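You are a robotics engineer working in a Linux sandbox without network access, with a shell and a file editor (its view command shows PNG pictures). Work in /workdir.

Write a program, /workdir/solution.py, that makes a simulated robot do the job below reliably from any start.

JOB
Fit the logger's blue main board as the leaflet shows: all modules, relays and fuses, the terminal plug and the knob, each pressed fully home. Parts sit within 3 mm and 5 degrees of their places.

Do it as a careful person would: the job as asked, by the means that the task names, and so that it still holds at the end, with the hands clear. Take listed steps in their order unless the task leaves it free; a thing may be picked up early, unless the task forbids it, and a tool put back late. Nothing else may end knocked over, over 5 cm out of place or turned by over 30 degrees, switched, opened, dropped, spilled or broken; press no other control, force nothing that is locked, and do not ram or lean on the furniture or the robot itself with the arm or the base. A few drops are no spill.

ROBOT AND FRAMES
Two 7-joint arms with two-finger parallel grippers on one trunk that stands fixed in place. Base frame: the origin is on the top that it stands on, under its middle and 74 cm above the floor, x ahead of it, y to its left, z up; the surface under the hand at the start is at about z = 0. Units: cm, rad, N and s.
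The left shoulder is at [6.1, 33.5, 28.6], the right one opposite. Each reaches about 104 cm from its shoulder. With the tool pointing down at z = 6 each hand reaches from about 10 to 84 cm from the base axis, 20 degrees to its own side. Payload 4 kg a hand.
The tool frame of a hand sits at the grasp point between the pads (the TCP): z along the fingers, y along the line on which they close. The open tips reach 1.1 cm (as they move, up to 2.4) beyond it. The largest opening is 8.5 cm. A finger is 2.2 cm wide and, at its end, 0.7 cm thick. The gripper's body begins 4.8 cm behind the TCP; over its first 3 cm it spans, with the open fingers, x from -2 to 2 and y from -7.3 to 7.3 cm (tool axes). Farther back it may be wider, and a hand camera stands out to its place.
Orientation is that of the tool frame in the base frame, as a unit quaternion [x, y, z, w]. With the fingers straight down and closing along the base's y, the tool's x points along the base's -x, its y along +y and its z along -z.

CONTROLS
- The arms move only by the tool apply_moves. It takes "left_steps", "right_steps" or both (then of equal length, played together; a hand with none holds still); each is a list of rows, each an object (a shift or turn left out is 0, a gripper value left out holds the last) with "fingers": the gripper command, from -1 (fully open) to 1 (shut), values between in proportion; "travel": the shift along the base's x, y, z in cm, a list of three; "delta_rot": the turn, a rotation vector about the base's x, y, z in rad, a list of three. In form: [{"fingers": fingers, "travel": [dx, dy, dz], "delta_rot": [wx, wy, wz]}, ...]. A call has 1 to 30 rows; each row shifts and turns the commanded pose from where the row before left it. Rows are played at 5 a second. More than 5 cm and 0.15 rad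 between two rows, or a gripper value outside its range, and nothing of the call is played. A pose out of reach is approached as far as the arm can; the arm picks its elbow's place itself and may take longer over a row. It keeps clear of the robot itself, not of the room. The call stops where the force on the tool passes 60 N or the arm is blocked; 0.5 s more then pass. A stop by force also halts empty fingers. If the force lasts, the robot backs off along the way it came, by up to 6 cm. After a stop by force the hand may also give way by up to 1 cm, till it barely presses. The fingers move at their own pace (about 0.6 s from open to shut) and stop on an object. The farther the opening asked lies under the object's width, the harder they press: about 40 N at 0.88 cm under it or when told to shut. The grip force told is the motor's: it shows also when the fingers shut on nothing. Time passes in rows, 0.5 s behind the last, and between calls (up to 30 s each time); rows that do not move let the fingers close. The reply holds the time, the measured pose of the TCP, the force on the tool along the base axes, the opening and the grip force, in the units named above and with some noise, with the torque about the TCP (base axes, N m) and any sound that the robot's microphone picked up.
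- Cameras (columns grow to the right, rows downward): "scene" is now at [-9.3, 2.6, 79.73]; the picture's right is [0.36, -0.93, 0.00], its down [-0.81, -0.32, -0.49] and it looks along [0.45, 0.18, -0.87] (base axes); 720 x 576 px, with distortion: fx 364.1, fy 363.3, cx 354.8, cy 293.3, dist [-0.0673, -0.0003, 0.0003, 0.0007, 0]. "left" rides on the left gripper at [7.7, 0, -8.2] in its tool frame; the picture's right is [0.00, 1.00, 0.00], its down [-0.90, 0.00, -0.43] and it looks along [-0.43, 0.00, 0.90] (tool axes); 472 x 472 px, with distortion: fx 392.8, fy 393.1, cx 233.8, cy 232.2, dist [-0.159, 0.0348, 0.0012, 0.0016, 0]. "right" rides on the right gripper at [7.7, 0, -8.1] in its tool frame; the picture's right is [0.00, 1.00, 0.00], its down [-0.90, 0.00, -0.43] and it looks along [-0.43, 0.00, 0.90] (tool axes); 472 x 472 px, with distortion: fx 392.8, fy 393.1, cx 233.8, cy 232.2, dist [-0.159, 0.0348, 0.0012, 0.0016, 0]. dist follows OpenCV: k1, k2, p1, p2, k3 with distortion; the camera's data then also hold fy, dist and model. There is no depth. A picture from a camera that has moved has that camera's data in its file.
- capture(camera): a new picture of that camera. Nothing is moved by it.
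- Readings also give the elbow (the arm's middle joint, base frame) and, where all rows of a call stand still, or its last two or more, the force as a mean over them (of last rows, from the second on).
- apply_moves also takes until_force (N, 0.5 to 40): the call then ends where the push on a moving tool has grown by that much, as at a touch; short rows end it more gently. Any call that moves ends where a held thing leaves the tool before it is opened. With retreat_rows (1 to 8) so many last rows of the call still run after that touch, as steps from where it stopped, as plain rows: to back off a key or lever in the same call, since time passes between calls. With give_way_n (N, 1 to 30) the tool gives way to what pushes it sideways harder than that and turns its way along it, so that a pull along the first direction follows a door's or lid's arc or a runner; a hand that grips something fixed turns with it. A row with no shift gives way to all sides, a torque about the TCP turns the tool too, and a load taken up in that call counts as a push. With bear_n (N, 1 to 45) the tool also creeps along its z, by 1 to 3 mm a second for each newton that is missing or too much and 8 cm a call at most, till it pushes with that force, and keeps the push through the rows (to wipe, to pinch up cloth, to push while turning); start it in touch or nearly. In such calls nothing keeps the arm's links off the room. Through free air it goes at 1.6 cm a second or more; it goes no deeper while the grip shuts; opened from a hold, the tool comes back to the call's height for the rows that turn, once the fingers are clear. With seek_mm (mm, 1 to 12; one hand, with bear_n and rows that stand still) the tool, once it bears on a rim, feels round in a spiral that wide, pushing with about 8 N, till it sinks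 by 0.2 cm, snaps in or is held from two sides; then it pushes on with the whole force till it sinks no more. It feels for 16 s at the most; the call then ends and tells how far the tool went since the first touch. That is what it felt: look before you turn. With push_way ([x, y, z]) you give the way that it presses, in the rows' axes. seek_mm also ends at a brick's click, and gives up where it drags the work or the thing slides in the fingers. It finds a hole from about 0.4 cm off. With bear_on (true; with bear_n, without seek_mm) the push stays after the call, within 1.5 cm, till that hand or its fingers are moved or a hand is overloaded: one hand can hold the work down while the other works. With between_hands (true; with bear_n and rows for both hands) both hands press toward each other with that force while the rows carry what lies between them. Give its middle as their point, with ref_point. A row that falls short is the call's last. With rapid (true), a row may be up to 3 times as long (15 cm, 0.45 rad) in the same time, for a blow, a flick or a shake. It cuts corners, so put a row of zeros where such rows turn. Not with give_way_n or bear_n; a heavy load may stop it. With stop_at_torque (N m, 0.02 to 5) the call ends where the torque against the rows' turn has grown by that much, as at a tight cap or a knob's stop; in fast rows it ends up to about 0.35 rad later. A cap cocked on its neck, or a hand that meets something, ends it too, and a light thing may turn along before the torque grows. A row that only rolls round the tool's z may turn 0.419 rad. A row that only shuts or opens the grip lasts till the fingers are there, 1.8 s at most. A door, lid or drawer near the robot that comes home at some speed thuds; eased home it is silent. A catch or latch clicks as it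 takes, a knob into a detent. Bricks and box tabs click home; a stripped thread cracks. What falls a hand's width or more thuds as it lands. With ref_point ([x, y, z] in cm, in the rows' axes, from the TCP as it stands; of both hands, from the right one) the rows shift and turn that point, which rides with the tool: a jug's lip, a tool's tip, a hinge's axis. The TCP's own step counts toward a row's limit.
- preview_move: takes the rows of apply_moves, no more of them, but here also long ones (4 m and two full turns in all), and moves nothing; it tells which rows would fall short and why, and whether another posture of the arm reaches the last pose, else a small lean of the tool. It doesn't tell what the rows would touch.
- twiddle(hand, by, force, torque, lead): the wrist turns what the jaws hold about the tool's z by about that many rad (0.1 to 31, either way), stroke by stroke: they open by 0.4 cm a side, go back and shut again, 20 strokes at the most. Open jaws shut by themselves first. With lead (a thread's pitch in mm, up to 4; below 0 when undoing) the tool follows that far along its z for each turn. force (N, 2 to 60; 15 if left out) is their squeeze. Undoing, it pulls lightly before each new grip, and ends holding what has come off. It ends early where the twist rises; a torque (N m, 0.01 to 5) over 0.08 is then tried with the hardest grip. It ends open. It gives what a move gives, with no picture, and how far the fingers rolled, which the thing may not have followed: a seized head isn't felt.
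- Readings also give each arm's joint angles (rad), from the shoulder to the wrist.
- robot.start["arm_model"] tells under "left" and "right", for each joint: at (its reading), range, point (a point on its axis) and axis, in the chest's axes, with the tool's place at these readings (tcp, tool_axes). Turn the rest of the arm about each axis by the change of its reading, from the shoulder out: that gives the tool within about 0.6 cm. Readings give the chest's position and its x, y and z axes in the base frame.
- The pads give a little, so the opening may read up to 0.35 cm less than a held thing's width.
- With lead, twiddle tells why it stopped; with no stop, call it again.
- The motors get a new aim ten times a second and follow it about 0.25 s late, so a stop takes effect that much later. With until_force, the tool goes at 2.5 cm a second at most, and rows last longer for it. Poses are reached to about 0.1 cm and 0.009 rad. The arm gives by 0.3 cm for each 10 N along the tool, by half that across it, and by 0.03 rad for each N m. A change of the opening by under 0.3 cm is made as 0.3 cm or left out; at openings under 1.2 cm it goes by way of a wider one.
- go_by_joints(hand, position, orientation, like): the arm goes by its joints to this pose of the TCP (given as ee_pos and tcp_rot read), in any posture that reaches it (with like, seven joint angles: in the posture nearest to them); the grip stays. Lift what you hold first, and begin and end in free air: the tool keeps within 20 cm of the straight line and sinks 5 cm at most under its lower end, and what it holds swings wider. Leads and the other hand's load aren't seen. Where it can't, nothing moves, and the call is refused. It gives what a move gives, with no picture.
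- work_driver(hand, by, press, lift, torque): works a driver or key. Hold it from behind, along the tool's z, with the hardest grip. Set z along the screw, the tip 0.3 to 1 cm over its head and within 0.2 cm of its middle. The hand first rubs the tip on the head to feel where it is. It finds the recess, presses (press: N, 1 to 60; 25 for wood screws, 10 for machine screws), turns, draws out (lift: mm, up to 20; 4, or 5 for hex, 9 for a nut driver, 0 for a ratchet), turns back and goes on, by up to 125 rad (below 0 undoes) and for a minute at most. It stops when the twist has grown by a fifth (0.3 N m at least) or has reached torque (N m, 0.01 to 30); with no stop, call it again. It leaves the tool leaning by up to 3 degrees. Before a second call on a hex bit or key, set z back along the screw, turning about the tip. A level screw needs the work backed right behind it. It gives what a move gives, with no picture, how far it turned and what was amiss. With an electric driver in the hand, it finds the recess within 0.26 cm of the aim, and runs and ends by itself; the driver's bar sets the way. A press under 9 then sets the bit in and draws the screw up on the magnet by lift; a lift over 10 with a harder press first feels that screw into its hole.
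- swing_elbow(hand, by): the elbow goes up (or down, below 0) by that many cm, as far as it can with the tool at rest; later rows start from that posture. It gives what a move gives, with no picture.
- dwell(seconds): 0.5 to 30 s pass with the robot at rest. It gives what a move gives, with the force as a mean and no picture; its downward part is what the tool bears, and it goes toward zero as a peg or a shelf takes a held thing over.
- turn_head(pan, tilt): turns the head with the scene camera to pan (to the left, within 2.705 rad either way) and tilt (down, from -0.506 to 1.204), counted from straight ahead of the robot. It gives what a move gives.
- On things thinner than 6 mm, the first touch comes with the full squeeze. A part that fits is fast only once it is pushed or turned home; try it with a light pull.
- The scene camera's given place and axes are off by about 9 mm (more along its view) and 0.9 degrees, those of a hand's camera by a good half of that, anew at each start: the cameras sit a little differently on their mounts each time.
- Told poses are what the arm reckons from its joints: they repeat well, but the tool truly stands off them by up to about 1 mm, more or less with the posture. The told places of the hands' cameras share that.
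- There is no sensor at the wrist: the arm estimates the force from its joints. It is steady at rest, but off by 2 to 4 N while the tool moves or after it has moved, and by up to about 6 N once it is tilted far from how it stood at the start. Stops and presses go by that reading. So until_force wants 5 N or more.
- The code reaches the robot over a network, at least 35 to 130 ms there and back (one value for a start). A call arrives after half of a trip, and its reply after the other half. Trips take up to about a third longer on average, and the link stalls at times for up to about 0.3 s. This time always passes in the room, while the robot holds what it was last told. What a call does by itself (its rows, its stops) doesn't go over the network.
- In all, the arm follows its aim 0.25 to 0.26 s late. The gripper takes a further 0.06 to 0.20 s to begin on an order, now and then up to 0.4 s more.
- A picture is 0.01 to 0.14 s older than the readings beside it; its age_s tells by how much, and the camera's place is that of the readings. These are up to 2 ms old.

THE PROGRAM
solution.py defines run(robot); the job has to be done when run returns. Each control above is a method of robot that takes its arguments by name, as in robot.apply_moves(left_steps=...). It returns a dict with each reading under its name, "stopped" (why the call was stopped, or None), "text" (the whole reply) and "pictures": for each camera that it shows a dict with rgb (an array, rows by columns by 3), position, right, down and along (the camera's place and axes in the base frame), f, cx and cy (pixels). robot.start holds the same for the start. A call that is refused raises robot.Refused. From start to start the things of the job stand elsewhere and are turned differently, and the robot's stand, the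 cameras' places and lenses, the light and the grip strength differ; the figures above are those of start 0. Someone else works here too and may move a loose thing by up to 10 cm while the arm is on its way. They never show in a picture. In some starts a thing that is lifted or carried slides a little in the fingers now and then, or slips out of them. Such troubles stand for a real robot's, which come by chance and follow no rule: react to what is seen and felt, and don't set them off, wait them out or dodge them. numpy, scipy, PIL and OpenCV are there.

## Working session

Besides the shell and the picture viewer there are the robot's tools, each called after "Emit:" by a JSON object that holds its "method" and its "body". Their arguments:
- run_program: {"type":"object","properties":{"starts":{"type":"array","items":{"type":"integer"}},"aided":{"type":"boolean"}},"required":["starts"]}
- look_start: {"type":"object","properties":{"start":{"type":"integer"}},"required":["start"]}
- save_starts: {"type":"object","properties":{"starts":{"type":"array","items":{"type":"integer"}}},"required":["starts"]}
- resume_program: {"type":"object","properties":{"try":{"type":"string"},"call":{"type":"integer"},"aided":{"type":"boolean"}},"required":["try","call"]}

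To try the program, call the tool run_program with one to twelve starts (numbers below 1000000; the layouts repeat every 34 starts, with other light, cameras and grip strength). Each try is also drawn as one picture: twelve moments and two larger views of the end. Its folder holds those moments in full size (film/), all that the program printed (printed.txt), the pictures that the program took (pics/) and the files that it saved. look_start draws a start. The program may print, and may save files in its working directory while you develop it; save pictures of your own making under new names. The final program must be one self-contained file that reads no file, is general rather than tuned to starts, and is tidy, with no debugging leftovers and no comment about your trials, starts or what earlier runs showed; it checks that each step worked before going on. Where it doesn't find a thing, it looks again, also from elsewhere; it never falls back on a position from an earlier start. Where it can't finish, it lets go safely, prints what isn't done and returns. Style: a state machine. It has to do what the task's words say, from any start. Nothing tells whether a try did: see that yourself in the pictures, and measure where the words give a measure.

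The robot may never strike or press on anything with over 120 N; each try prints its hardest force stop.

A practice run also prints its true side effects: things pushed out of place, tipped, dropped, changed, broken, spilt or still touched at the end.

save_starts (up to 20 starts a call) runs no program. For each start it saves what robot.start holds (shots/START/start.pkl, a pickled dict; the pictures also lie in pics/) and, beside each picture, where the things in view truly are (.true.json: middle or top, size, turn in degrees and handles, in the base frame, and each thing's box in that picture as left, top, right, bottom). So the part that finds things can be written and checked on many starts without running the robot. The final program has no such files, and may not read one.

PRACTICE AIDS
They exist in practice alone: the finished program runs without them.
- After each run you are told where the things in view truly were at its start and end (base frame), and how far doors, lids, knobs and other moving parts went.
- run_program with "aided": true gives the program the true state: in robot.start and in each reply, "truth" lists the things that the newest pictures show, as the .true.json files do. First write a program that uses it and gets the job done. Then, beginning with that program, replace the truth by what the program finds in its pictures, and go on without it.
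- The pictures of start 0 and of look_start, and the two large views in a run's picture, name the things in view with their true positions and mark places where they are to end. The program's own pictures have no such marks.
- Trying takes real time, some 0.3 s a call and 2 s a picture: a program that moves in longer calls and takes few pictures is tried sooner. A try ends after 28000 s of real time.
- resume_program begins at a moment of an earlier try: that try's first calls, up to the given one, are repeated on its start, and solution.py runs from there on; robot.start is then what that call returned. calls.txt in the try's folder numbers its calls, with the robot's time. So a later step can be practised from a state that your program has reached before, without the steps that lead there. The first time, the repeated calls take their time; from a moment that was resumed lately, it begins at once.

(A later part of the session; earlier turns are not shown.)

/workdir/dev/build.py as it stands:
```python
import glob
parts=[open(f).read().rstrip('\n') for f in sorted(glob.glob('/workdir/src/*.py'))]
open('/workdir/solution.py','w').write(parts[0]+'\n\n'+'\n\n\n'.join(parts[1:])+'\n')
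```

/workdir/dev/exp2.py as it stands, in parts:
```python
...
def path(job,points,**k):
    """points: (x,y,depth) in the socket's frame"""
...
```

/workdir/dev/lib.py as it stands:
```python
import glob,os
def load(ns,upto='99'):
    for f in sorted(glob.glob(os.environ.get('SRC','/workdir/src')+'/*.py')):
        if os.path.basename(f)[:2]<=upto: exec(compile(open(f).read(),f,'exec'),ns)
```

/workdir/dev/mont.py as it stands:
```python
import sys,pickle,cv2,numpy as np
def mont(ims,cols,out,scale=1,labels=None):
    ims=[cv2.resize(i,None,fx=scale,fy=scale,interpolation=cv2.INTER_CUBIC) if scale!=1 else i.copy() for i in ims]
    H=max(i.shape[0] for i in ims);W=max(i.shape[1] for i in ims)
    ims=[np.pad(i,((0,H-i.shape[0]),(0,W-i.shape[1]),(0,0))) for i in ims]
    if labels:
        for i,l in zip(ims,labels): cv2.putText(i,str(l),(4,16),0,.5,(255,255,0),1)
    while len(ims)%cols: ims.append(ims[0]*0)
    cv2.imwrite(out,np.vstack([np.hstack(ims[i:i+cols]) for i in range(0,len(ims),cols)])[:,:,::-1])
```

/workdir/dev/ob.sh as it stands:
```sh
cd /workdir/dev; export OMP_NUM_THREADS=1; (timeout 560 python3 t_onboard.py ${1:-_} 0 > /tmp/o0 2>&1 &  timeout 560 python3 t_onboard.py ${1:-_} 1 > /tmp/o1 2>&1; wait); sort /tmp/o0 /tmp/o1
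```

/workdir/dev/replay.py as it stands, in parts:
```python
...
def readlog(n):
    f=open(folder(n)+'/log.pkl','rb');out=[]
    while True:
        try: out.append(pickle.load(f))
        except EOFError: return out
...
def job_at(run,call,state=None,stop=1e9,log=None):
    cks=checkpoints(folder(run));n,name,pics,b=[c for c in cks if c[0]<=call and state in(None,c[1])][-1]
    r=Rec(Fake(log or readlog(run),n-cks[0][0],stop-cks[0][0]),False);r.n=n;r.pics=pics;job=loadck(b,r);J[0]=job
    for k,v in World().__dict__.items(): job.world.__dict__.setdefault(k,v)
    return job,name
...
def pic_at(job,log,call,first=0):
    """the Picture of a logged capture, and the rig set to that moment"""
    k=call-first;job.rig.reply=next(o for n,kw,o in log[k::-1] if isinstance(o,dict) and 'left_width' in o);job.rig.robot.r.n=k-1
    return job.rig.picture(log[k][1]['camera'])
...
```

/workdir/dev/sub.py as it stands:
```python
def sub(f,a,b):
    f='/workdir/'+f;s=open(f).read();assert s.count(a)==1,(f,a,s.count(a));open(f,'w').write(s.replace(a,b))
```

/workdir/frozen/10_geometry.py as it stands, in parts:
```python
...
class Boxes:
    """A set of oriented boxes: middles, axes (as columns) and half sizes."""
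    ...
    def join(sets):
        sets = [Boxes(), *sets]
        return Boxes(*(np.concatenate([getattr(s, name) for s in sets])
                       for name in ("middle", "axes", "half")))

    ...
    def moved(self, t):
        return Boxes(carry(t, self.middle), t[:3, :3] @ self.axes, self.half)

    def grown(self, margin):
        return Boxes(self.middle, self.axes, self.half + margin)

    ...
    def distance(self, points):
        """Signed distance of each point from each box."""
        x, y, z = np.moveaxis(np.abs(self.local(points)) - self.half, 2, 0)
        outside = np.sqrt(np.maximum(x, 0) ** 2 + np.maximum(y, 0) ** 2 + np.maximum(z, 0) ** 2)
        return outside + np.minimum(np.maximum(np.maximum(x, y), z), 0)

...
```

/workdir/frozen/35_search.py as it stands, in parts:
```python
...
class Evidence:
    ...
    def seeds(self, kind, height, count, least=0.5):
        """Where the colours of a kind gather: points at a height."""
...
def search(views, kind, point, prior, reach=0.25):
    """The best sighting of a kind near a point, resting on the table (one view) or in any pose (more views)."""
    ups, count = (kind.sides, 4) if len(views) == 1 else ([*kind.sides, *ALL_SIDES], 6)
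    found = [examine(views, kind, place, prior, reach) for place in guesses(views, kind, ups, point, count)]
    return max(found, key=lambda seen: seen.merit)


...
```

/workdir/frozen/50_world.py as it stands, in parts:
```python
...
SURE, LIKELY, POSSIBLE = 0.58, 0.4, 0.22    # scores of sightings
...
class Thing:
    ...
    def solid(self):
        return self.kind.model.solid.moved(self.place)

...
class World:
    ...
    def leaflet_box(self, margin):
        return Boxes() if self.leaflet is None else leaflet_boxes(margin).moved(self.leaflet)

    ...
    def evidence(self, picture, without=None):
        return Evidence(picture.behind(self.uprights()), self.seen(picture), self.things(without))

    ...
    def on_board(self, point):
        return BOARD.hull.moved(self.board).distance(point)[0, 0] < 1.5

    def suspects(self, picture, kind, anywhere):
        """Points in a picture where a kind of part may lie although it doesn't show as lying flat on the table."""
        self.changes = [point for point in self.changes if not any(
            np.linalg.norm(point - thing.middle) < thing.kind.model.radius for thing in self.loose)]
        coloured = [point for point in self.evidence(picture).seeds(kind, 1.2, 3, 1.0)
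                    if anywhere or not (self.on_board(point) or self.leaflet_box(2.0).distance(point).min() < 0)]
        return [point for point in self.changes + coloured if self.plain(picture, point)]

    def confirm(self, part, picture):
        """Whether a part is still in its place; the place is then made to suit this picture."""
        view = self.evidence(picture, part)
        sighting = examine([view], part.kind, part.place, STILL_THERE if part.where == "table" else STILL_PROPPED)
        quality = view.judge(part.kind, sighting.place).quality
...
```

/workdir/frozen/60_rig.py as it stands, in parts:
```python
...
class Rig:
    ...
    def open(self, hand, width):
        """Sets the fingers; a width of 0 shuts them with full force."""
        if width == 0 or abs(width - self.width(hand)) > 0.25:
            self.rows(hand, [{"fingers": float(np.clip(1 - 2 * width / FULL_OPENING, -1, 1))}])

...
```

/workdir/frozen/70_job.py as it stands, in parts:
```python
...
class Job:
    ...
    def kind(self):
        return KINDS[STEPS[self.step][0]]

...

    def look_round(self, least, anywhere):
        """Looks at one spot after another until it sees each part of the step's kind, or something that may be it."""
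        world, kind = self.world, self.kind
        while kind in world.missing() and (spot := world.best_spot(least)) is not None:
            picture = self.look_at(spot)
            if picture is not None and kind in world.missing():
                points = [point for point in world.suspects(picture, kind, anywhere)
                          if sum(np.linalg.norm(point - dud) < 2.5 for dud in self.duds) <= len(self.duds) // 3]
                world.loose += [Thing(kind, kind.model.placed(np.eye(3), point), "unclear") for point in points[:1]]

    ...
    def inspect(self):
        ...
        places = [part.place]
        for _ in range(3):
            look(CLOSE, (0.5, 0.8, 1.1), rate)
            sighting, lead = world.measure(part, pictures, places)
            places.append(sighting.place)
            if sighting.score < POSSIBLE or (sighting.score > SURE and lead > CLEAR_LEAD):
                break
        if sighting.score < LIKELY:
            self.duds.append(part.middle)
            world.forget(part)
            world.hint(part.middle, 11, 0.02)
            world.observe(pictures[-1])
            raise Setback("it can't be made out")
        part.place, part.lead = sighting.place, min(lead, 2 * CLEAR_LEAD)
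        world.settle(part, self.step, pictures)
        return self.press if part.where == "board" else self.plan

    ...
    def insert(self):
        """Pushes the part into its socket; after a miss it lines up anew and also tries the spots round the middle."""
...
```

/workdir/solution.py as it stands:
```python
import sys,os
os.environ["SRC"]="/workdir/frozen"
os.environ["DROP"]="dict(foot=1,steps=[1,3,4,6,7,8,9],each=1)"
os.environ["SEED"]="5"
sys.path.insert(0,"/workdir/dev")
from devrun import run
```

```bash
cd /workdir && for r in 045_start53 044_start63 044_start51 043_start63 041_start68 041_start81 041_start62 041_start65 040_start36 040_start37; do echo $r $(awk '/^\[take_stock/{f=1} /^\[next_step/{if(f){print "until", $4; exit}} f&&/^   \+/{printf "%s ", $2}' runs/$r/log.txt); done
```

```text
045_start53 stand display relay relay shunt driver blue knob until #80
044_start63 stand controller display relay driver plug knob relay shunt red blue until #88
044_start51 stand controller relay shunt driver display relay plug knob red blue until #80
043_start63 stand relay driver relay shunt red blue knob plug until #104
041_start68 stand display controller relay shunt plug knob relay driver blue red until #80
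041_start81 stand display controller relay driver relay shunt knob red blue plug until #83
041_start62 stand display relay driver shunt plug relay blue red until #95
041_start65 stand display relay driver relay plug knob shunt controller until #84
040_start36 stand relay driver relay plug knob shunt display controller red blue until #98
040_start37 stand controller driver relay shunt relay knob plug display until #100
```

```bash
cd /workdir && cat > /tmp/e.py <<'EOF'
import sys;sys.path.insert(0,'/workdir/dev')
from sub import sub
sub('src/70_job.py','''    def look_round(self, least, anywhere):''','''    def ruled_out(self, point):
        """Whether the part could not be made out at a point; the longer the search, the more tries each point gets."""
        return sum(weight for dud, weight in self.duds if np.linalg.norm(point - dud) < 2.5) >= 1 + len(self.duds) // 3

    def look_round(self, least, anywhere):''')
sub('src/70_job.py','''                points = [point for point in world.suspects(picture, kind, anywhere)
                          if sum(np.linalg.norm(point - dud) < 2.5 for dud in self.duds) <= len(self.duds) // 3]
''','''                points = [point for point in world.suspects(picture, kind, anywhere) if not self.ruled_out(point)]
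''')
sub('src/70_job.py','''            self.duds.append(part.middle)
''','''            self.duds.append((part.middle, 1.0 if sighting.score < POSSIBLE else 0.5))
''')
sub('src/50_world.py','''        """Points in a picture where a kind of part may lie although it doesn't show as lying flat on the table."""
        self.changes = [point for point in self.changes if not any(
            np.linalg.norm(point - thing.middle) < thing.kind.model.radius for thing in self.loose)]
        coloured = [point for point in self.evidence(picture).seeds(kind, 1.2, 3, 1.0)
                    if anywhere or not (self.on_board(point) or self.leaflet_box(2.0).distance(point).min() < 0)]
''','''        """Points in a picture where a kind of part may lie although it doesn't show as lying flat on the table.

        Colours on the board, the leaflet and the other parts are deceptive, so they count only if it may be anywhere.
        """
        self.changes = [point for point in self.changes if not any(
            np.linalg.norm(point - thing.middle) < thing.kind.model.radius for thing in self.loose)]
        deceptive = Boxes.join([self.leaflet_box(2.0), BOARD.hull.grown(1.5).moved(self.board),
                                *(thing.solid.grown(0.6) for thing in self.loose if thing.kind.clasps)])
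        coloured = [point for point in self.evidence(picture).seeds(kind, 1.2, 3, 1.0)
                    if anywhere or deceptive.distance(point).min() > 0]
''')
EOF
python3 /tmp/e.py; grep -n "duds" src/*.py; awk 'length>120' src/*.py; sed -n 470,600p runs/045_start53/log.txt | grep -v "sight_board\|^Setback\|^\[find\|^\[recover" | cut -c1-170 | head -120
```

```text
src/70_job.py:23:        self.banned, self.duds, self.pressed, self.reviewed = set(), [], False, False
src/70_job.py:171:        self.banned, self.duds, self.world.changes = set(), [], []
src/70_job.py:180:        return sum(weight for dud, weight in self.duds if np.linalg.norm(point - dud) < 2.5) >= 1 + len(self.duds) // 3
src/70_job.py:206:            self.duds = []
src/70_job.py:241:            self.duds.append((part.middle, 1.0 if sighting.score < POSSIBLE else 0.5))
[pick] step 5 #1844 pic 1841 t 4649 real 2620 (robot 1690)
     #1845 shut w 2.80 F [-0.5, -1.9, 1.1]
   gripped [-0.07  0.01 -0.01 -0.19  0.04  0.25] sup 0.70 n 48 marks 54 pic 1846 TRUE d[ 0.01 -0.01 -0.25] y94/94 t30/30
     #1847 apply_moves STOP stopped in row 4 (left hand): the held thing left the tool; the commanded pose is now the measured one
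  !! SETBACK in pick step 5 #1847: it has slipped out of the fingers
[overlook] step 5 #1848 pic 1846 t 4652 real 2623 (robot 1693)
[inspect] step 5 #1857 pic 1857 t 4671 real 2633 (robot 1701)
   measure relay (42.72 30.21 0.20 y-86.3 t28.3) g34.1 q0.73 s0.49 n297 sc0.61 lead 0.40 TRUE d[-0.07  0.01 -0.19] y94 t30 pic 1864
   measure relay (42.63 30.13 0.31 y-86.1 t31.8) g32.7 q0.67 s0.52 n451 sc0.60 lead 0.02 TRUE d[-0.05 -0.   -0.14] y94 t30 pic 1868
   measure relay (42.63 30.13 0.31 y-86.0 t31.7) g54.0 q0.68 s0.51 n598 sc0.59 lead 0.36 TRUE d[-0.05 -0.   -0.14] y94 t30 pic 1872
   settle propped (42.63 30.13 0.46 y-86.0 t31.7)  TRUE d[-0.05 -0.    0.  ] y94 t30
[plan] step 5 #1872 pic 1872 t 4712 real 2670 (robot 1716)
   plan right w2.78 8l>40l board (15.15 12.09 2.00 y171.5 t0.0) cost 7.1
[approach] step 5 #1873 pic 1873 t 4712 real 2675 (robot 1719)
   confirm True (42.73 30.12 0.27 y-85.8 t32.2)  TRUE d[ 0.05 -0.   -0.19] y94 t30 pic 1881
[pick] step 5 #1884 pic 1881 t 4747 real 2684 (robot 1727)
     #1885 shut w 2.80 F [-1.9, -1.8, 2.9]
   gripped [-0.04  0.08 -0.01  0.35  0.03 -0.63] sup 0.74 n 53 marks 60 pic 1886 TRUE d[-0.01  0.06 -0.18] y94/-85 t30/32
[carry] step 5 #1887 pic 1886 t 4750 real 2686 (robot 1729)
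[watch] step 5 #1890 pic 1886 t 4758 real 2692 (robot 1735)
[line_up] step 5 #1890 pic 1886 t 4758 real 2694 (robot 1735)
   held [-0.15 -0.06  0.23 -0.27  5.3   0.33] sup 0.93 n 53 pic 1891 TRUE d[ 0.02 -0.27 -0.15] y-8/172 t1/5
     #1892 rel [-0.07  0.01  1.46 -0.34 -0.03  0.05] F [-0.2, -1.1, 2.8] w 2.8 10N
   held [ 0.01  0.05  0.01 -0.09 -0.02  0.09] sup 0.93 n 54 pic 1893 TRUE d[ 0.08 -0.35 -0.23] y-9/172 t5/1
     #1894 rel [-0.02 -0.07  1.04 -0.06 -0.12  0.1 ] F [0.2, -2.6, 2.6] w 2.8 7N
[insert] step 5 #1894 pic 1893 t 4765 real 2700 (robot 1741)
     #1895 apply_moves STOP stopped in row 16 (right hand): FORCE
     #1895 rel [-0.04 -0.01  0.7   0.44  0.13  0.02] F [0.7, -1.9, 2.7] w 2.8 20N
     #1896 rel [-0.72  0.17  0.65 -0.2   0.43  0.25] F [3.5, 0.8, 8.4] w 2.8 seek
     #1897 apply_moves STOP stopped in row 10 (right hand): FORCE
     #1897 rel [-0.68  0.15  0.66  0.11  0.09 -0.77] F [1.2, -1.1, 3.1] w 2.8 20N
[line_up] step 5 #1897 pic 1893 t 4784 real 2720 (robot 1761)
     #1898 rel [-0.63  0.23  1.85  0.19  0.02 -0.8 ] F [0.3, -0.9, 3.2] w 2.8 
   held [-0.03 -0.04 -0.02 -0.23  0.08  0.3 ] sup 0.88 n 53 pic 1899 TRUE d[-0.06 -0.32 -0.2 ] y-9/171 t5/0
     #1900 rel [ 0.12 -0.06  1.49  0.33 -0.29 -0.91] F [2.2, -1.7, 2.0] w 2.8 10N
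   held [-0.   -0.03 -0.   -0.03  0.    0.05] sup 0.91 n 48 pic 1901 TRUE d[-0.06 -0.24 -0.19] y-9/171 t5/1
     #1902 rel [ 0.05 -0.03  1.07  0.58 -0.39 -1.09] F [-0.7, -1.8, 1.6] w 2.8 7N
[insert] step 5 #1902 pic 1901 t 4787 real 2725 (robot 1765)
     #1903 apply_moves STOP stopped in row 14 (right hand): FORCE
     #1903 rel [ 0.04 -0.05  0.74  0.47 -0.3  -1.13] F [0.1, -1.5, 3.9] w 2.8 20N
     #1904 rel [ 0.37 -0.22  0.7   0.17 -0.37 -1.86] F [1.5, -3.0, 9.3] w 2.8 seek
     #1905 apply_moves STOP stopped in row 12 (right hand): FORCE
     #1905 rel [ 0.47 -0.21  0.71  0.32 -0.33 -1.5 ] F [2.9, -1.2, 3.9] w 2.8 20N
     #1906 rel [ 0.48 -0.15  1.01  0.34 -0.21 -1.37] F [1.0, -2.9, 2.0] w 2.8 
     #1907 rel [0.29 0.04 0.99 0.15 0.21 0.31] F [-0.2, -0.9, 0.4] w 2.8 
     #1908 apply_moves STOP stopped in row 15 (right hand): FORCE
     #1908 rel [0.31 0.1  0.7  0.6  0.05 0.58] F [0.1, -2.8, 1.9] w 2.8 20N
     #1909 rel [ 0.33  0.07  1.   -0.14  0.29  0.71] F [-0.8, -0.9, 1.7] w 2.8 
     #1910 rel [-0.16  0.03  1.05 -0.03  0.26  0.6 ] F [-0.8, 0.0, 1.5] w 2.8 
     #1911 apply_moves STOP stopped in row 16 (right hand): FORCE
     #1911 rel [-0.19 -0.02  0.72  0.28  0.46  0.59] F [0.0, -1.9, 2.0] w 2.8 20N
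     #1912 rel [-0.14  0.09  1.02 -0.24  0.24  0.61] F [1.0, -0.1, 3.0] w 2.8 
     #1913 rel [ 0.18  0.22  1.02 -0.29  0.28  0.7 ] F [1.8, -2.7, 0.5] w 2.8 
     #1914 apply_moves STOP stopped in row 13 (right hand): FORCE
     #1914 rel [0.14 0.22 0.69 0.49 0.08 0.69] F [0.9, -0.2, 2.8] w 2.8 20N
     #1915 rel [ 0.15  0.24  1.06 -0.03  0.26  0.6 ] F [0.6, -1.8, 2.8] w 2.8 
     #1916 rel [-0.04 -0.16  1.03  0.04  0.19  0.57] F [1.2, -2.2, 1.6] w 2.8 
     #1917 apply_moves STOP stopped in row 14 (right hand): FORCE
     #1917 rel [ 0.01 -0.04  0.69  0.11  0.27  0.6 ] F [-0.5, -1.1, 4.8] w 2.8 20N
     #1918 rel [-0.09 -0.19  1.    0.11  0.27  0.6 ] F [1.2, -0.9, 0.1] w 2.8 
     #1919 rel [-0.08  0.25  0.95  0.11  0.27  0.6 ] F [1.1, -0.6, 2.5] w 2.8 
     #1920 apply_moves STOP stopped in row 15 (right hand): FORCE
     #1920 rel [-0.08  0.19  0.67  0.03  0.34  0.63] F [0.0, -1.8, 4.5] w 2.8 20N
     #1921 rel [-0.08  0.26  1.    0.14  0.3   0.52] F [0.8, -2.7, 0.4] w 2.8 
     #1922 rel [ 0.22 -0.1   0.96  0.14  0.3   0.52] F [2.1, -1.2, 1.8] w 2.8 
     #1923 apply_moves STOP stopped in row 14 (right hand): FORCE
     #1923 rel [ 0.17 -0.19  0.69  0.48  0.14  0.54] F [1.2, -0.1, 3.6] w 2.8 20N
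  !! SETBACK in insert step 5 #1923: the part does not go into its socket
[carry] step 5 #1925 pic 1925 t 4844 real 2783 (robot 1823)
[set_down] step 5 #1926 pic 1925 t 4848 real 2785 (robot 1825)
   held [-0.02  0.02 -0.02 -0.16  0.06  0.18] sup 0.90 n 54 pic 1927 TRUE d[-0.16 -0.31 -0.14] y-45/135 t4/0
     #1928 rel [-0.04 -0.03  1.81 -0.07  0.14 -0.08] F [-1.4, -2.6, 3.5] w 2.8 8N
     #1929 rel [-0.02 -0.    0.31 -0.07  0.14 -0.08] F [0.7, -2.5, 1.9] w 2.8 8N
     #1930 apply_moves STOP stopped in row 14 (right hand): FORCE
     #1930 rel [-0.05 -0.03 -0.07 -0.03  0.12 -0.04] F [-0.3, -1.8, 2.4] w 2.8 5N
[inspect] step 5 #1932 pic 1927 t 4858 real 2791 (robot 1831)
   measure relay (26.06 -6.85 -0.11 y-45.1 t0.7) g56.5 q0.90 s0.70 n388 sc0.80 lead 5.41 TRUE d[-0.04 -0.07 -0.17] y-45 t0 pic 1943
   settle table (26.06 -6.88 -0.01 y-45.4 t0.0)  TRUE d[-0.04 -0.08 -0.07] y-45 t0
[plan] step 5 #1943 pic 1943 t 4884 real 2803 (robot 1839)
   plan right w2.16 0>0 board (15.15 12.09 2.00 y171.5 t0.0) cost 1.5
[approach] step 5 #1944 pic 1944 t 4884 real 2805 (robot 1840)
   confirm True (26.05 -6.89 -0.07 y-44.5 t0.0)  TRUE d[-0.05 -0.09 -0.13] y-45 t0 pic 1948
[pick] step 5 #1951 pic 1948 t 4897 real 2810 (robot 1845)
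     #1952 shut w 2.20 F [0.0, -3.6, 4.4]
   gripped [-0.01  0.09 -0.01  0.19  0.01 -0.25] sup 0.79 n 106 marks 120 pic 1953 TRUE d[-0.11 -0.04 -0.12] y-44/-44 t0/0
[carry] step 5 #1954 pic 1953 t 4900 real 2812 (robot 1847)
[watch] step 5 #1958 pic 1953 t 4913 real 2819 (robot 1854)
[line_up] step 5 #1960 pic 1953 t 4918 real 2823 (robot 1857)
   held [ 0.28 -0.13 -0.26 -0.03  0.01  0.39] sup 0.90 n 108 pic 1961 TRUE d[-0.19 -0.02  0.22] y171/171 t0/0
   watched [ 0.12 -0.16 -0.01 -0.07  0.51  0.15] sup 0.88 n 207 pic 1962 TRUE d[-0.04 -0.07 -0.03] y171/171 t0/0
     #1963 rel [ 0.02  0.02  1.46  0.02  0.07 -0.09] F [0.5, -1.7, 4.4] w 2.2 10N
   held [-0.02 -0.01 -0.01 -0.1   0.01  0.02] sup 0.87 n 104 pic 1964 TRUE d[-0.04 -0.03 -0.09] y171/171 t0/0
   watched [ 0.01 -0.   -0.07 -0.08  0.44  0.01] sup 0.85 n 176 pic 1965 TRUE d[-0.07 -0.02 -0.03] y171/171 t0/0
     #1966 rel [ 0.04 -0.02  1.04 -0.08 -0.38 -0.16] F [-0.7, -1.6, 5.3] w 2.2 7N
[insert] step 5 #1966 pic 1965 t 4924 real 2831 (robot 1863)
     #1967 apply_moves STOP stopped in row 21 (right hand): FORCE
     #1967 heard snap
     #1967 rel [ 0.04  0.01  0.04  0.14 -0.25 -0.16] F [0.8, -1.4, 5.1] w 2.2 20N
[verify] step 5 #1969 pic 1965 t 4933 real 2837 (robot 1869)
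   height 5 -0.01 -0.01 g25.9 q0.85 s0.77 n222 sc0.81 | -0.01 g25.8 q0.84 s0.68 n194 sc0.76 | 0.39 g20.6 q0.65 s0.39 n114 sc0.52 pic 1975
[next_step] step 5 #1975 pic 1975 t 4946 real 2844 (robot 1874)
[overlook] step 6 #1975 pic 1975 t 4946 real 2844 (robot 1874)
[inspect] step 6 #1978 pic 1978 t 4952 real 2847 (robot 1877)
   measure red fuse (35.21 40.38 0.01 y89.9 t86.2) g15.8 q0.92 s0.77 n270 sc0.85 lead inf TRUE d[-0.04 -0.02 -0.12] y90 t88 pic 1984
   settle table (35.23 40.45 0.19 y89.7 t88.4)  TRUE d[-0.02  0.05  0.01] y90 t88
[plan] step 6 #1984 pic 1984 t 4965 real 2853 (robot 1882)
   plan left w1.80 13l>13l table (27.33 25.67 0.19 y45.0 t88.4) cost 4.1
[approach] step 6 #1985 pic 1985 t 4965 real 2857 (robot 1882)
   confirm True (35.21 40.37 0.14 y89.7 t88.4)  TRUE d[-0.04 -0.03 -0.04] y90 t88 pic 1990
[pick] step 6 #1993 pic 1990 t 4983 real 2864 (robot 1889)
     #1994 shut w 1.84 F [0.9, -1.0, 5.7]
   gripped [-0.07  0.03 -0.01  0.55 -0.01 -0.54] sup 0.67 n 70 marks 104 pic 1995 TRUE d[-0.01 -0.1  -0.09] y89/90 t89/88
[carry] step 6 #1996 pic 1995 t 4986 real 2866 (robot 1891)
  ** DROP at (43.77 16.95 1.37 y94.4 t49.4) [ -2.1  -10.62   1.37]
  !! SETBACK in carry step 6 #2003: dropped for practice
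```

```bash
cd /workdir && python3 dev/build.py && wc -l solution.py && head -30 solution.py && python3 - <<'EOF'
import ast,re,collections
s=open('/workdir/solution.py').read();t=ast.parse(s)
defs=set()
for n in ast.walk(t):
    if isinstance(n,(ast.FunctionDef,ast.ClassDef)): defs.add(n.name)
for n in t.body:
    if isinstance(n,ast.Assign):
        for x in ast.walk(n.targets[0]):
            if isinstance(x,ast.Name): defs.add(x.id)
    if isinstance(n,(ast.Import,ast.ImportFrom)):
        for a in n.names: defs.add((a.asname or a.name))
words=collections.Counter(re.findall(r'\w+',s))
print('unused',[d for d in defs if words[d]<2 and not d.startswith('__')])
attrs=collections.Counter()
for n in ast.walk(t):
    if isinstance(n,ast.Attribute): attrs[(n.attr,type(n.ctx).__name__)]+=1
print('write-only',[a for a,c in attrs if c=='Store' and not attrs[(a,'Load')]])
for f in ast.walk(t):
    if isinstance(f,ast.FunctionDef):
        st={x.id for x in ast.walk(f) if isinstance(x,ast.Name) and isinstance(x.ctx,ast.Store)}|{a.arg for a in f.args.args}
        ld={x.id for x in ast.walk(f) if isinstance(x,ast.Name) and isinstance(x.ctx,ast.Load)}
        u=st-ld-{'_','self'}
        if u: print(f.name,u)
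print([l for l in s.split('\n') if re.search(r'open\(["\']|truth|debug|TODO|pickle|environ|trial|start \d|run \d',l)])
print([l.strip()[:110] for l in s.split('\n') if '#' in l and not l.startswith('# ---')])
print([l.strip()[:110] for l in s.split('\n') if 'print(' in l])
EOF
```

```text
2870 solution.py
"""Fits the logger's main board in the order of its leaflet.

The head camera finds the table, the leaflet, the board and the loose parts. The hand
cameras are calibrated on the board and then measure each part on the table, in the
fingers and in its socket, by fitting box models to the edges in the picture. A planner
with its own kinematics picks arm, grip and route, and sets a part down in between where
it has to be turned upright or passed to the other arm. A state machine (Job) drives it.

Lengths are in cm, angles in rad; poses are 4 x 4 matrices in the base frame.
"""
import copy
import itertools
from contextlib import suppress
from dataclasses import dataclass, replace
from functools import lru_cache

import cv2
import numpy as np
from numpy.lib.stride_tricks import sliding_window_view
from scipy.ndimage import distance_transform_edt
from scipy.spatial import ConvexHull
from scipy.spatial.transform import Rotation

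# ---------------------------------------------------------------------------- geometry

EX, EY, EZ = np.eye(3)
EIGHTHS = np.arange(8) * np.pi / 4
CORNERS = np.array(list(itertools.product((-1.0, 1.0), repeat=3)))


unused []
write-only []
[]
["# Colours as they show in a picture that is balanced on the table's mat.", "# A part's frame has the board's axes when it is fitted, with the origin under its tongues.", '# Keyed pairs of tongues: half their spacing, the length of the one at +y, the length of the other.', "# The leaflet's steps in their order: the kind of part and its place on the board.", 'BEHIND_MAST = Boxes.of([(-70, 0, -0.5, 0.5, -8, 66)]).moved(POLE)     # a fence, so that no arm winds round th', '# Balls that cover an arm: (joint, next joint, share of the way between them, radius).', 'SURE, LIKELY, POSSIBLE = 0.58, 0.4, 0.22    # scores of sightings', 'GAPE = 1.0          # how much wider than a part the fingers open', 'STANDOFF = 5.5      # the hand comes and goes straight from this far above a part', 'STEEPEST = 1.15     # the farthest that the tool leans from straight down', 'HANDLING = 2.0      # the cost of setting a part down on the way', "EASY = 3.0          # a move that costs less isn't worth improving", 'SLACK = 0.2         # by so much a measured place may eat into the room that was planned round the hand', 'GIVE = 0.05         # how far the arm gives for each newton', 'PATIENCE = 30       # setbacks, and moves of the part, allowed for each step', 'CLOSE, FAR = 17.0, 30.0     # how far a hand camera stays from what it measures, and from what it looks for', 'CLEAR_LEAD = 1.0    # the lead over its double that tells which way round a part lies', 'STRAIGHT = 0.045    # a part that leans less than this counts as hanging straight', 'FEELING, SEEKING, SEATING,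 PRESSING = 7.0, 9.0, 20.0, 34.0    # forces', "SPOTS = [np.zeros(3), *(0.22 * level(k * np.pi / 3) for k in (0, 3, 1, 4, 2, 5))]     # round a socket's middl", '# -------------------------------------------------------------- getting to know the table', '# -------------------------------------------------------------- one step of the leaflet', '# -------------------------------------------------------------- setbacks and the end']
['print(f"Setback ({\'overview\' if self.step is None else STEPS[self.step][0]}): {self.trouble}.")', 'print(f"The arms could not be parked: {setback}.")', 'print(f"Not fitted: {\', \'.join(undone)} ({self.trouble})." if undone else "All parts are fitted.")']
```

```bash
cd /workdir/dev && cat > t_regress.py <<'EOF'
"""offline: look_round/suspects with the new code on a recorded moment"""
from replay import *
log=readlog('45_53')
job,name=job_at('45_53',191,log=log);w=job.world;job.duds=[]
for c in (192,221):
    p=pic_at(job,log,c)
    for anyw in (False,True): print(c,anyw,[x for x in w.suspects(p,KINDS['controller'],anyw) if not job.ruled_out(x)])
x=np.array([43.7,5.3,.8])
for k in range(4): job.duds.append((x,.5));print(job.ruled_out(x),end=' ')
EOF
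OMP_NUM_THREADS=1 python3 t_regress.py; OMP_NUM_THREADS=1 timeout 500 python3 t_plan.py "(0,8,9,12,19,31)" | tail -12 | cut -c1-200
```

```text
192 False [array([43.7 ,  5.32,  0.8 ])]
192 True [array([43.7 ,  5.32,  0.8 ])]
221 False []
221 True [array([  8.91, -23.78,   1.2 ])]
False True False True 0 [array([-0.6,  0.1,  0.8]), array([0.6, 0.3, 0.8])] disp L0>0b:1.8 | cont L0>0b:1.7 | driv L0>0b:1.7 | shun R20l>20lt:3.5 L0>0b:2.0 (5s) | rela L60h>30lb:6.0 | rela R30l>60ht:7.1 L5l>5lb:1.5 | red  
8 [array([-0.2,  0.1,  0.8]), array([-0.6,  0.1,  0.8])] disp R0>0b:2.1 | cont R0>0b:2.0 | shun L20l>20lb:4.1 | rela R45l>45ht:4.5 L0>0b:1.6 | rela R45l>45ht:4.4 R10l>10lb:2.4 | red  L43l>45hb:7.1 | b
9 [array([-0.6,  0.1,  0.8]), array([0.2, 0.3, 0.8])] disp L25h>25hb:4.7 | cont R0>0b:3.0 | driv L0>0b:1.8 | shun R0>0b:2.3 | rela R50h>40lb:5.7 | rela R0>0t_:2.4 L55h>35lb:6.0 | red  L2>2t_:4.3 L48h>
12 [array([-0.6,  0.1,  0.8]), array([-0.6,  0.1,  0.8])] disp L0>0b:1.5 | cont R0>0b:2.5 | driv L0>0b:2.1 | shun R5l>5lb:2.1 | rela R35l>55ht:4.7 R0>0b:1.6 | rela R20l>20lt_:3.1 R60h>30lb:6.7 | red  
19 [array([-0.6,  0.1,  0.8]), array([-0.2,  0.1,  0.8])] disp L0>0b:1.7 | cont R5l>5lb:4.2 | driv L0>0b:2.4 | shun R0>0b:2.0 | rela L30l>60ht:6.6 R0>0b:1.6 | rela R60h>30lb:6.6 | red  L13l>13lt_:4.1 
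31 [array([-0.6,  0.1,  0.8]), array([0.4, 0.3, 0.8])] disp Tr5.5[0>0 f0.0] L0>0b:2.3 | cont R0>0b:2.6 | driv L5l>5lb:2.4 | shun R0>0b:2.2 | rela R0>0t_:2.8 L50h>40lb:5.4 | rela R10l>10lt_:5.2 L50h>40
```

```bash
cd /workdir && cp solution.py bak/sol_046.py && cp -r src bak/src_046
```

```text
(no output)
```

Emit:
{"method": "run_program", "body": {"starts": [102,111,133,110,114,116]}}

```text
start 102: the program ran to its end; ended at 1657 s after 727 calls; force stops 0; side effects: none; picture: runs/046_start102/film.png
truly, at the start (base frame, cm): blue main board middle [40.9, 26.6, 2.1], turned -145.0 degrees; display module middle [41.2, 56.6, 0.9], turned 70.0 degrees; controller module middle [37.1, 46.5, 0.9], turned -58.0 degrees; red driver module middle [31.3, 4.8, 1.4], turned 144.0 degrees; purple shunt module middle [6.7, 23.6, 1.0], turned 62.0 degrees; orange relay middle [28.9, 38.0, 1.1], turned -173.0 degrees; orange relay middle [18.2, 17.8, 1.1], turned 158.0 degrees; red blade fuse middle [63.8, 32.3, 0.2], turned -11.0 degrees; blue blade fuse middle [50.7, 40.8, 0.2], turned 107.0 degrees; green terminal plug middle [23.5, 20.7, 0.8], turned 40.0 degrees; silver knob middle [18.3, 29.8, 0.9], turned -160.0 degrees; logger leaflet middle [51.6, 1.3, 13.3], turned -137.0 degrees; fuse stand middle [59.4, 48.8, 0.6], turned -135.0 degrees
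truly, at the end (base frame, cm): blue main board middle [40.9, 26.6, 2.1], turned -145.0 degrees; display module middle [48.2, 27.0, 3.0], turned -145.0 degrees; controller module middle [45.6, 31.5, 3.0], turned -145.0 degrees; red driver module middle [41.9, 22.7, 3.4], turned -146.0 degrees; purple shunt module middle [39.5, 27.3, 3.1], turned -146.0 degrees; orange relay middle [37.4, 19.0, 4.0], turned -145.0 degrees; orange relay middle [34.9, 22.7, 4.0], turned -145.0 degrees; red blade fuse middle [45.0, 35.9, 3.2], turned -145.0 degrees; blue blade fuse middle [41.6, 33.6, 3.2], turned 34.0 degrees; green terminal plug middle [37.3, 30.5, 3.2], turned -145.0 degrees; silver knob middle [32.2, 25.9, 3.9], turned 144.0 degrees
Setback (red fuse): it has slipped out of the fingers.
All parts are fitted.

start 111: the program ran to its end; ended at 1292 s after 609 calls; force stops 0; side effects: none; picture: runs/046_start111/film.png
truly, at the start (base frame, cm): blue main board middle [45.7, 12.2, 2.1], turned -150.0 degrees; display module middle [87.4, 15.4, 0.9], turned -22.0 degrees; controller module middle [67.7, -4.1, 0.9], turned 99.0 degrees; red driver module middle [26.4, 1.2, 1.4], turned -76.0 degrees; purple shunt module middle [21.5, 18.8, 1.0], turned -125.0 degrees; orange relay middle [49.4, -6.3, 1.1], turned -126.0 degrees; orange relay middle [20.6, -1.2, 1.1], turned -87.0 degrees; red blade fuse middle [66.4, 9.0, 0.2], turned 32.0 degrees; blue blade fuse middle [73.1, 10.7, 0.2], turned -115.0 degrees; green terminal plug middle [16.4, 7.3, 0.8], turned -33.0 degrees; silver knob middle [4.7, 21.5, 0.9], turned -7.0 degrees; logger leaflet middle [49.8, -25.0, 13.3], turned -177.0 degrees
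truly, at the end (base frame, cm): blue main board middle [45.7, 12.2, 2.1], turned -150.0 degrees; display module middle [53.0, 12.1, 3.0], turned -149.0 degrees; controller module middle [50.7, 16.8, 2.9], turned -149.0 degrees; red driver module middle [46.4, 8.2, 3.4], turned -150.0 degrees; purple shunt module middle [44.3, 13.0, 3.0], turned -149.0 degrees; orange relay middle [39.4, 8.8, 4.0], turned -150.0 degrees; orange relay middle [41.6, 5.0, 4.0], turned -149.0 degrees; red blade fuse middle [50.4, 21.2, 3.2], turned 32.0 degrees; blue blade fuse middle [47.0, 19.2, 3.2], turned 28.0 degrees; green terminal plug middle [42.3, 16.4, 3.2], turned -150.0 degrees; silver knob middle [36.9, 12.2, 3.9], turned 164.0 degrees
All parts are fitted.

start 133: the program ran to its end; ended at 1481 s after 674 calls; force stops 0; side effects: none; picture: runs/046_start133/film.png
truly, at the start (base frame, cm): blue main board middle [42.9, 10.4, 2.1], turned 164.0 degrees; display module middle [77.9, -15.8, 0.9], turned 41.0 degrees; controller module middle [65.6, -8.1, 0.9], turned -131.0 degrees; red driver module middle [13.7, -3.1, 1.4], turned -74.0 degrees; purple shunt module middle [23.3, 25.0, 1.0], turned 167.0 degrees; orange relay middle [11.8, 11.9, 1.1], turned -75.0 degrees; orange relay middle [8.5, 6.0, 1.1], turned 44.0 degrees; red blade fuse middle [63.1, 12.8, 0.2], turned 87.0 degrees; blue blade fuse middle [74.4, 19.6, 0.2], turned -93.0 degrees; green terminal plug middle [15.6, 3.9, 0.8], turned 146.0 degrees; silver knob middle [24.2, 3.0, 0.9], turned -175.0 degrees; logger leaflet middle [48.2, -23.7, 13.3], turned -179.0 degrees; fuse stand middle [76.5, 2.5, 0.6], turned 180.0 degrees
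truly, at the end (base frame, cm): blue main board middle [42.9, 10.4, 2.1], turned 164.0 degrees; display module middle [47.9, 5.0, 3.0], turned 164.0 degrees; controller module middle [49.7, 9.9, 2.9], turned 164.0 degrees; red driver module middle [40.6, 7.1, 3.4], turned 164.0 degrees; purple shunt module middle [42.6, 11.9, 3.1], turned 165.0 degrees; orange relay middle [34.9, 8.2, 4.0], turned 164.0 degrees; orange relay middle [36.1, 12.5, 4.0], turned 164.0 degrees; red blade fuse middle [52.7, 13.3, 3.1], turned -16.0 degrees; blue blade fuse middle [48.9, 14.3, 3.2], turned -16.0 degrees; green terminal plug middle [43.6, 15.7, 3.2], turned 165.0 degrees; silver knob middle [36.8, 16.6, 3.9], turned 46.0 degrees
Setback (shunt): it has slipped out of the fingers.
All parts are fitted.

start 110: the program ran to its end; ended at 1781 s after 840 calls; force stops 0; side effects: none; picture: runs/046_start110/film.png
truly, at the start (base frame, cm): blue main board middle [25.7, -14.1, 2.1], turned -171.0 degrees; display module middle [27.3, 12.6, 0.9], turned 55.0 degrees; controller module middle [15.2, 15.5, 0.9], turned -74.0 degrees; purple shunt module middle [8.4, -3.4, 1.0], turned -55.0 degrees; orange relay middle [35.4, -30.4, 1.1], turned -14.0 degrees; orange relay middle [33.8, -37.4, 1.1], turned 88.0 degrees; red blade fuse middle [24.1, 36.8, 0.2], turned 94.0 degrees; blue blade fuse middle [35.4, 32.3, 0.2], turned -85.0 degrees; green terminal plug middle [36.3, -46.1, 0.8], turned 29.0 degrees; silver knob middle [27.0, -35.0, 0.9], turned -44.0 degrees; logger leaflet middle [56.3, -0.1, 13.3], turned -83.0 degrees; fuse stand middle [27.5, 26.5, 0.6], turned -90.0 degrees
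truly, at the end (base frame, cm): blue main board middle [25.7, -14.1, 2.1], turned -171.0 degrees; display module middle [32.5, -16.8, 3.0], turned -171.0 degrees; controller module middle [32.0, -11.6, 2.9], turned -171.0 degrees; red driver module middle [24.9, -18.0, 3.4], turned -171.0 degrees; purple shunt module middle [24.7, -12.8, 3.1], turned -171.0 degrees; orange relay middle [19.3, -19.4, 4.0], turned -171.0 degrees; orange relay middle [18.6, -15.0, 4.0], turned -171.0 degrees; red blade fuse middle [33.4, -7.3, 3.1], turned 9.0 degrees; blue blade fuse middle [29.4, -8.0, 3.3], turned 10.0 degrees; green terminal plug middle [24.1, -8.9, 3.2], turned -171.0 degrees; silver knob middle [17.5, -10.9, 3.9], turned 23.0 degrees
Setback (blue fuse): there is no room for the fingers.
All parts are fitted.

start 114: the program ran to its end; ended at 1539 s after 700 calls; force stops 0; side effects: none; picture: runs/046_start114/film.png
truly, at the start (base frame, cm): blue main board middle [25.2, 5.7, 2.1], turned 59.0 degrees; display module middle [39.8, 32.1, 0.9], turned 174.0 degrees; controller module middle [24.6, 29.5, 0.9], turned 119.0 degrees; red driver module middle [26.4, -14.5, 1.4], turned 109.0 degrees; purple shunt module middle [34.3, -21.0, 1.0], turned 125.0 degrees; orange relay middle [33.7, -12.6, 1.1], turned 141.0 degrees; orange relay middle [26.0, -24.9, 1.1], turned -57.0 degrees; red blade fuse middle [20.2, 38.4, 0.4], turned -126.0 degrees; blue blade fuse middle [34.6, 25.8, 0.2], turned -49.0 degrees; green terminal plug middle [18.3, -18.9, 0.8], turned -6.0 degrees; silver knob middle [12.8, -14.8, 0.9], turned -168.0 degrees; logger leaflet middle [54.9, 1.7, 13.3], turned -84.0 degrees; fuse stand middle [15.9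, 39.8, 0.6], turned -108.0 degrees
truly, at the end (base frame, cm): blue main board middle [25.2, 5.7, 2.1], turned 59.0 degrees; display module middle [18.8, 2.3, 3.0], turned 59.0 degrees; controller module middle [23.1, -0.7, 2.9], turned 59.0 degrees; red driver module middle [22.6, 8.8, 3.4], turned 59.0 degrees; purple shunt module middle [26.8, 5.7, 3.0], turned 59.0 degrees; orange relay middle [25.3, 14.1, 4.0], turned 59.0 degrees; orange relay middle [29.0, 11.8, 4.0], turned 59.0 degrees; red blade fuse middle [25.5, -4.4, 3.3], turned -121.0 degrees; green terminal plug middle [30.2, 3.7, 3.3], turned 59.0 degrees; silver knob middle [32.9, 10.0, 3.9], turned 71.0 degrees
All parts are fitted.

start 116: the program ran to its end; ended at 1763 s after 823 calls; force stops 0; side effects: none; picture: runs/046_start116/film.png
truly, at the start (base frame, cm): blue main board middle [27.5, -15.0, 2.1], turned -90.0 degrees; display module middle [32.0, 7.5, 0.9], turned -85.0 degrees; controller module middle [11.0, 3.3, 0.9], turned -142.0 degrees; red driver module middle [18.7, -33.0, 1.4], turned -23.0 degrees; purple shunt module middle [29.4, -35.7, 1.0], turned -72.0 degrees; orange relay middle [43.6, -52.4, 1.1], turned -155.0 degrees; red blade fuse middle [49.8, 18.7, 0.2], turned -130.0 degrees; blue blade fuse middle [24.2, 25.9, 0.2], turned 18.0 degrees; green terminal plug middle [33.2, -30.7, 0.8], turned -118.0 degrees; silver knob middle [28.1, -42.4, 0.9], turned -157.0 degrees; logger leaflet middle [50.0, -14.9, 13.3], turned -91.0 degrees; fuse stand middle [27.5, 16.5, 0.6], turned -90.0 degrees
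truly, at the end (base frame, cm): blue main board middle [27.5, -15.0, 2.1], turned -90.0 degrees; display module middle [31.3, -8.8, 3.0], turned -90.0 degrees; controller module middle [26.1, -8.4, 2.9], turned -90.0 degrees; red driver module middle [31.3, -16.4, 3.4], turned -90.0 degrees; purple shunt module middle [26.1, -15.8, 3.1], turned -91.0 degrees; orange relay middle [27.3, -22.2, 4.0], turned -90.0 degrees; orange relay middle [31.7, -22.2, 4.0], turned -91.0 degrees; red blade fuse middle [22.1, -6.4, 3.2], turned 91.0 degrees; blue blade fuse middle [22.1, -10.4, 3.2], turned 91.0 degrees; green terminal plug middle [22.2, -15.8, 3.3], turned -90.0 degrees; silver knob middle [23.1, -22.6, 3.9], turned -165.0 degrees
Setback (relay): the part is not in the fingers as it should be.
Setback (relay): it is no longer where it was.
Setback (relay): it has slipped out of the fingers.
All parts are fitted.
```

```bash
cd /workdir; ls runs/046_start114 runs/046_start114/film; ls runs/046_start114/pics | tail -12
```

```text
runs/046_start114:
calls.txt
film
film.png
pics
printed.txt
solution.py

runs/046_start114/film:
00_0s.png
01_57s.png
02_168s.png
03_316s.png
04_483s.png
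05_669s.png
06_872s.png
07_1057s.png
08_1145s.png
09_1254s.png
10_1427s.png
11_1539s.png
729_left.json
729_left.png
730_right.json
730_right.png
732_left.json
732_left.png
733_right.json
733_right.png
743_right.json
743_right.png
745_right.json
745_right.png
```

View /workdir/runs/046_start114/film.png

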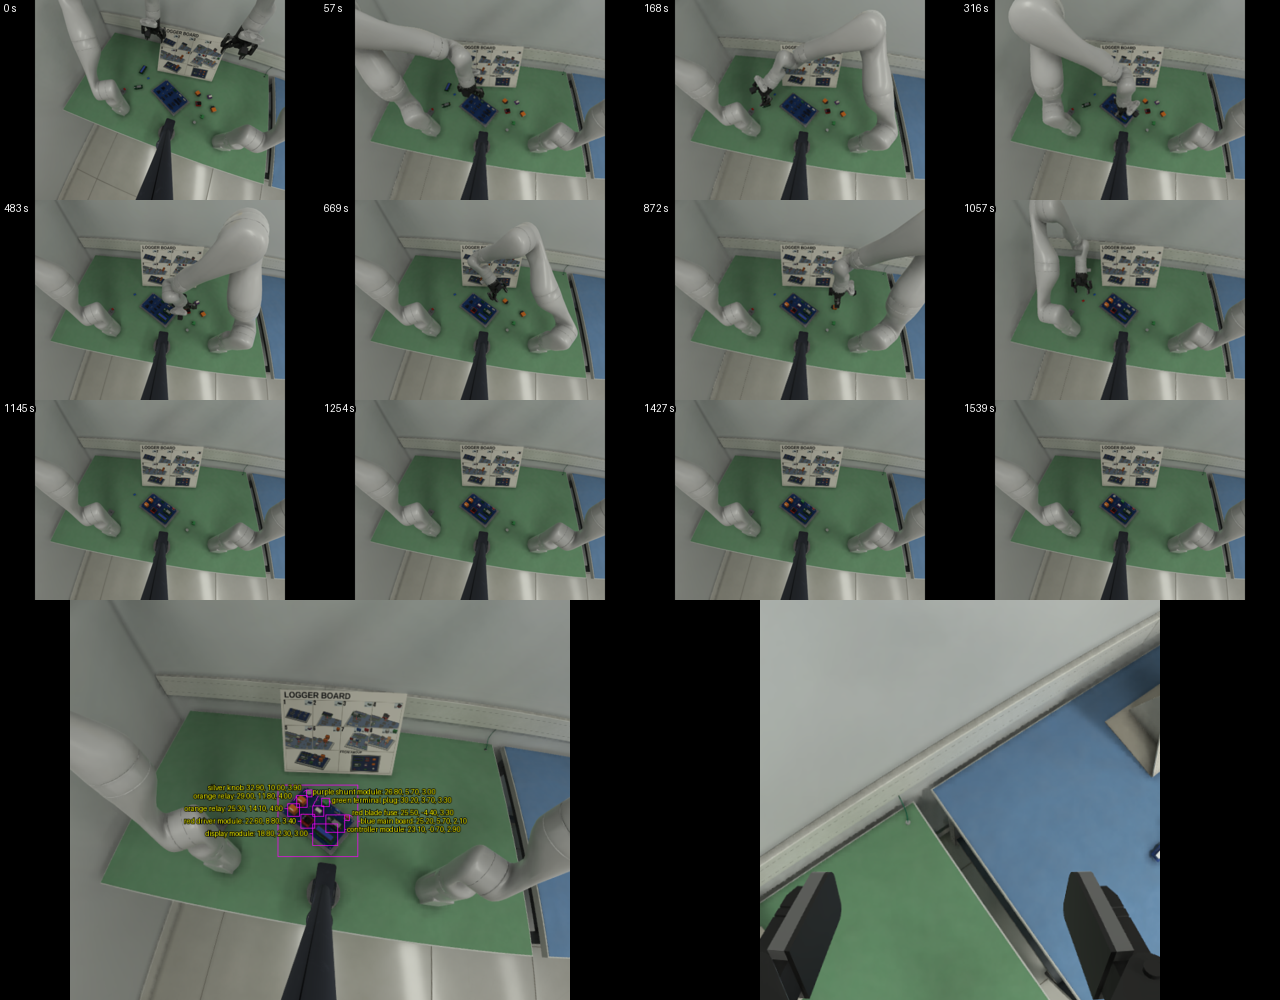

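```bash
cd /workdir && cat > dev/last.py <<'EOF'
"""last.py FOLDER [n]: the last n pictures of a run"""
import sys,glob,cv2;sys.path.insert(0,'/workdir/dev')
from mont import mont
fs=sorted(glob.glob('/workdir/runs/%s/pics/*.png'%sys.argv[1]),key=lambda f:int(f.split('/')[-1].split('_')[0]))[-int(sys.argv[2] if len(sys.argv)>2 else 2):]
mont([cv2.resize(cv2.imread(f)[...,::-1],None,fx=2,fy=2,interpolation=cv2.INTER_CUBIC) for f in fs],2,'/workdir/viz/a.png',1,[f.split('/')[-1] for f in fs])
EOF
python3 dev/last.py 046_start114 2
```

```text
(no output)
```

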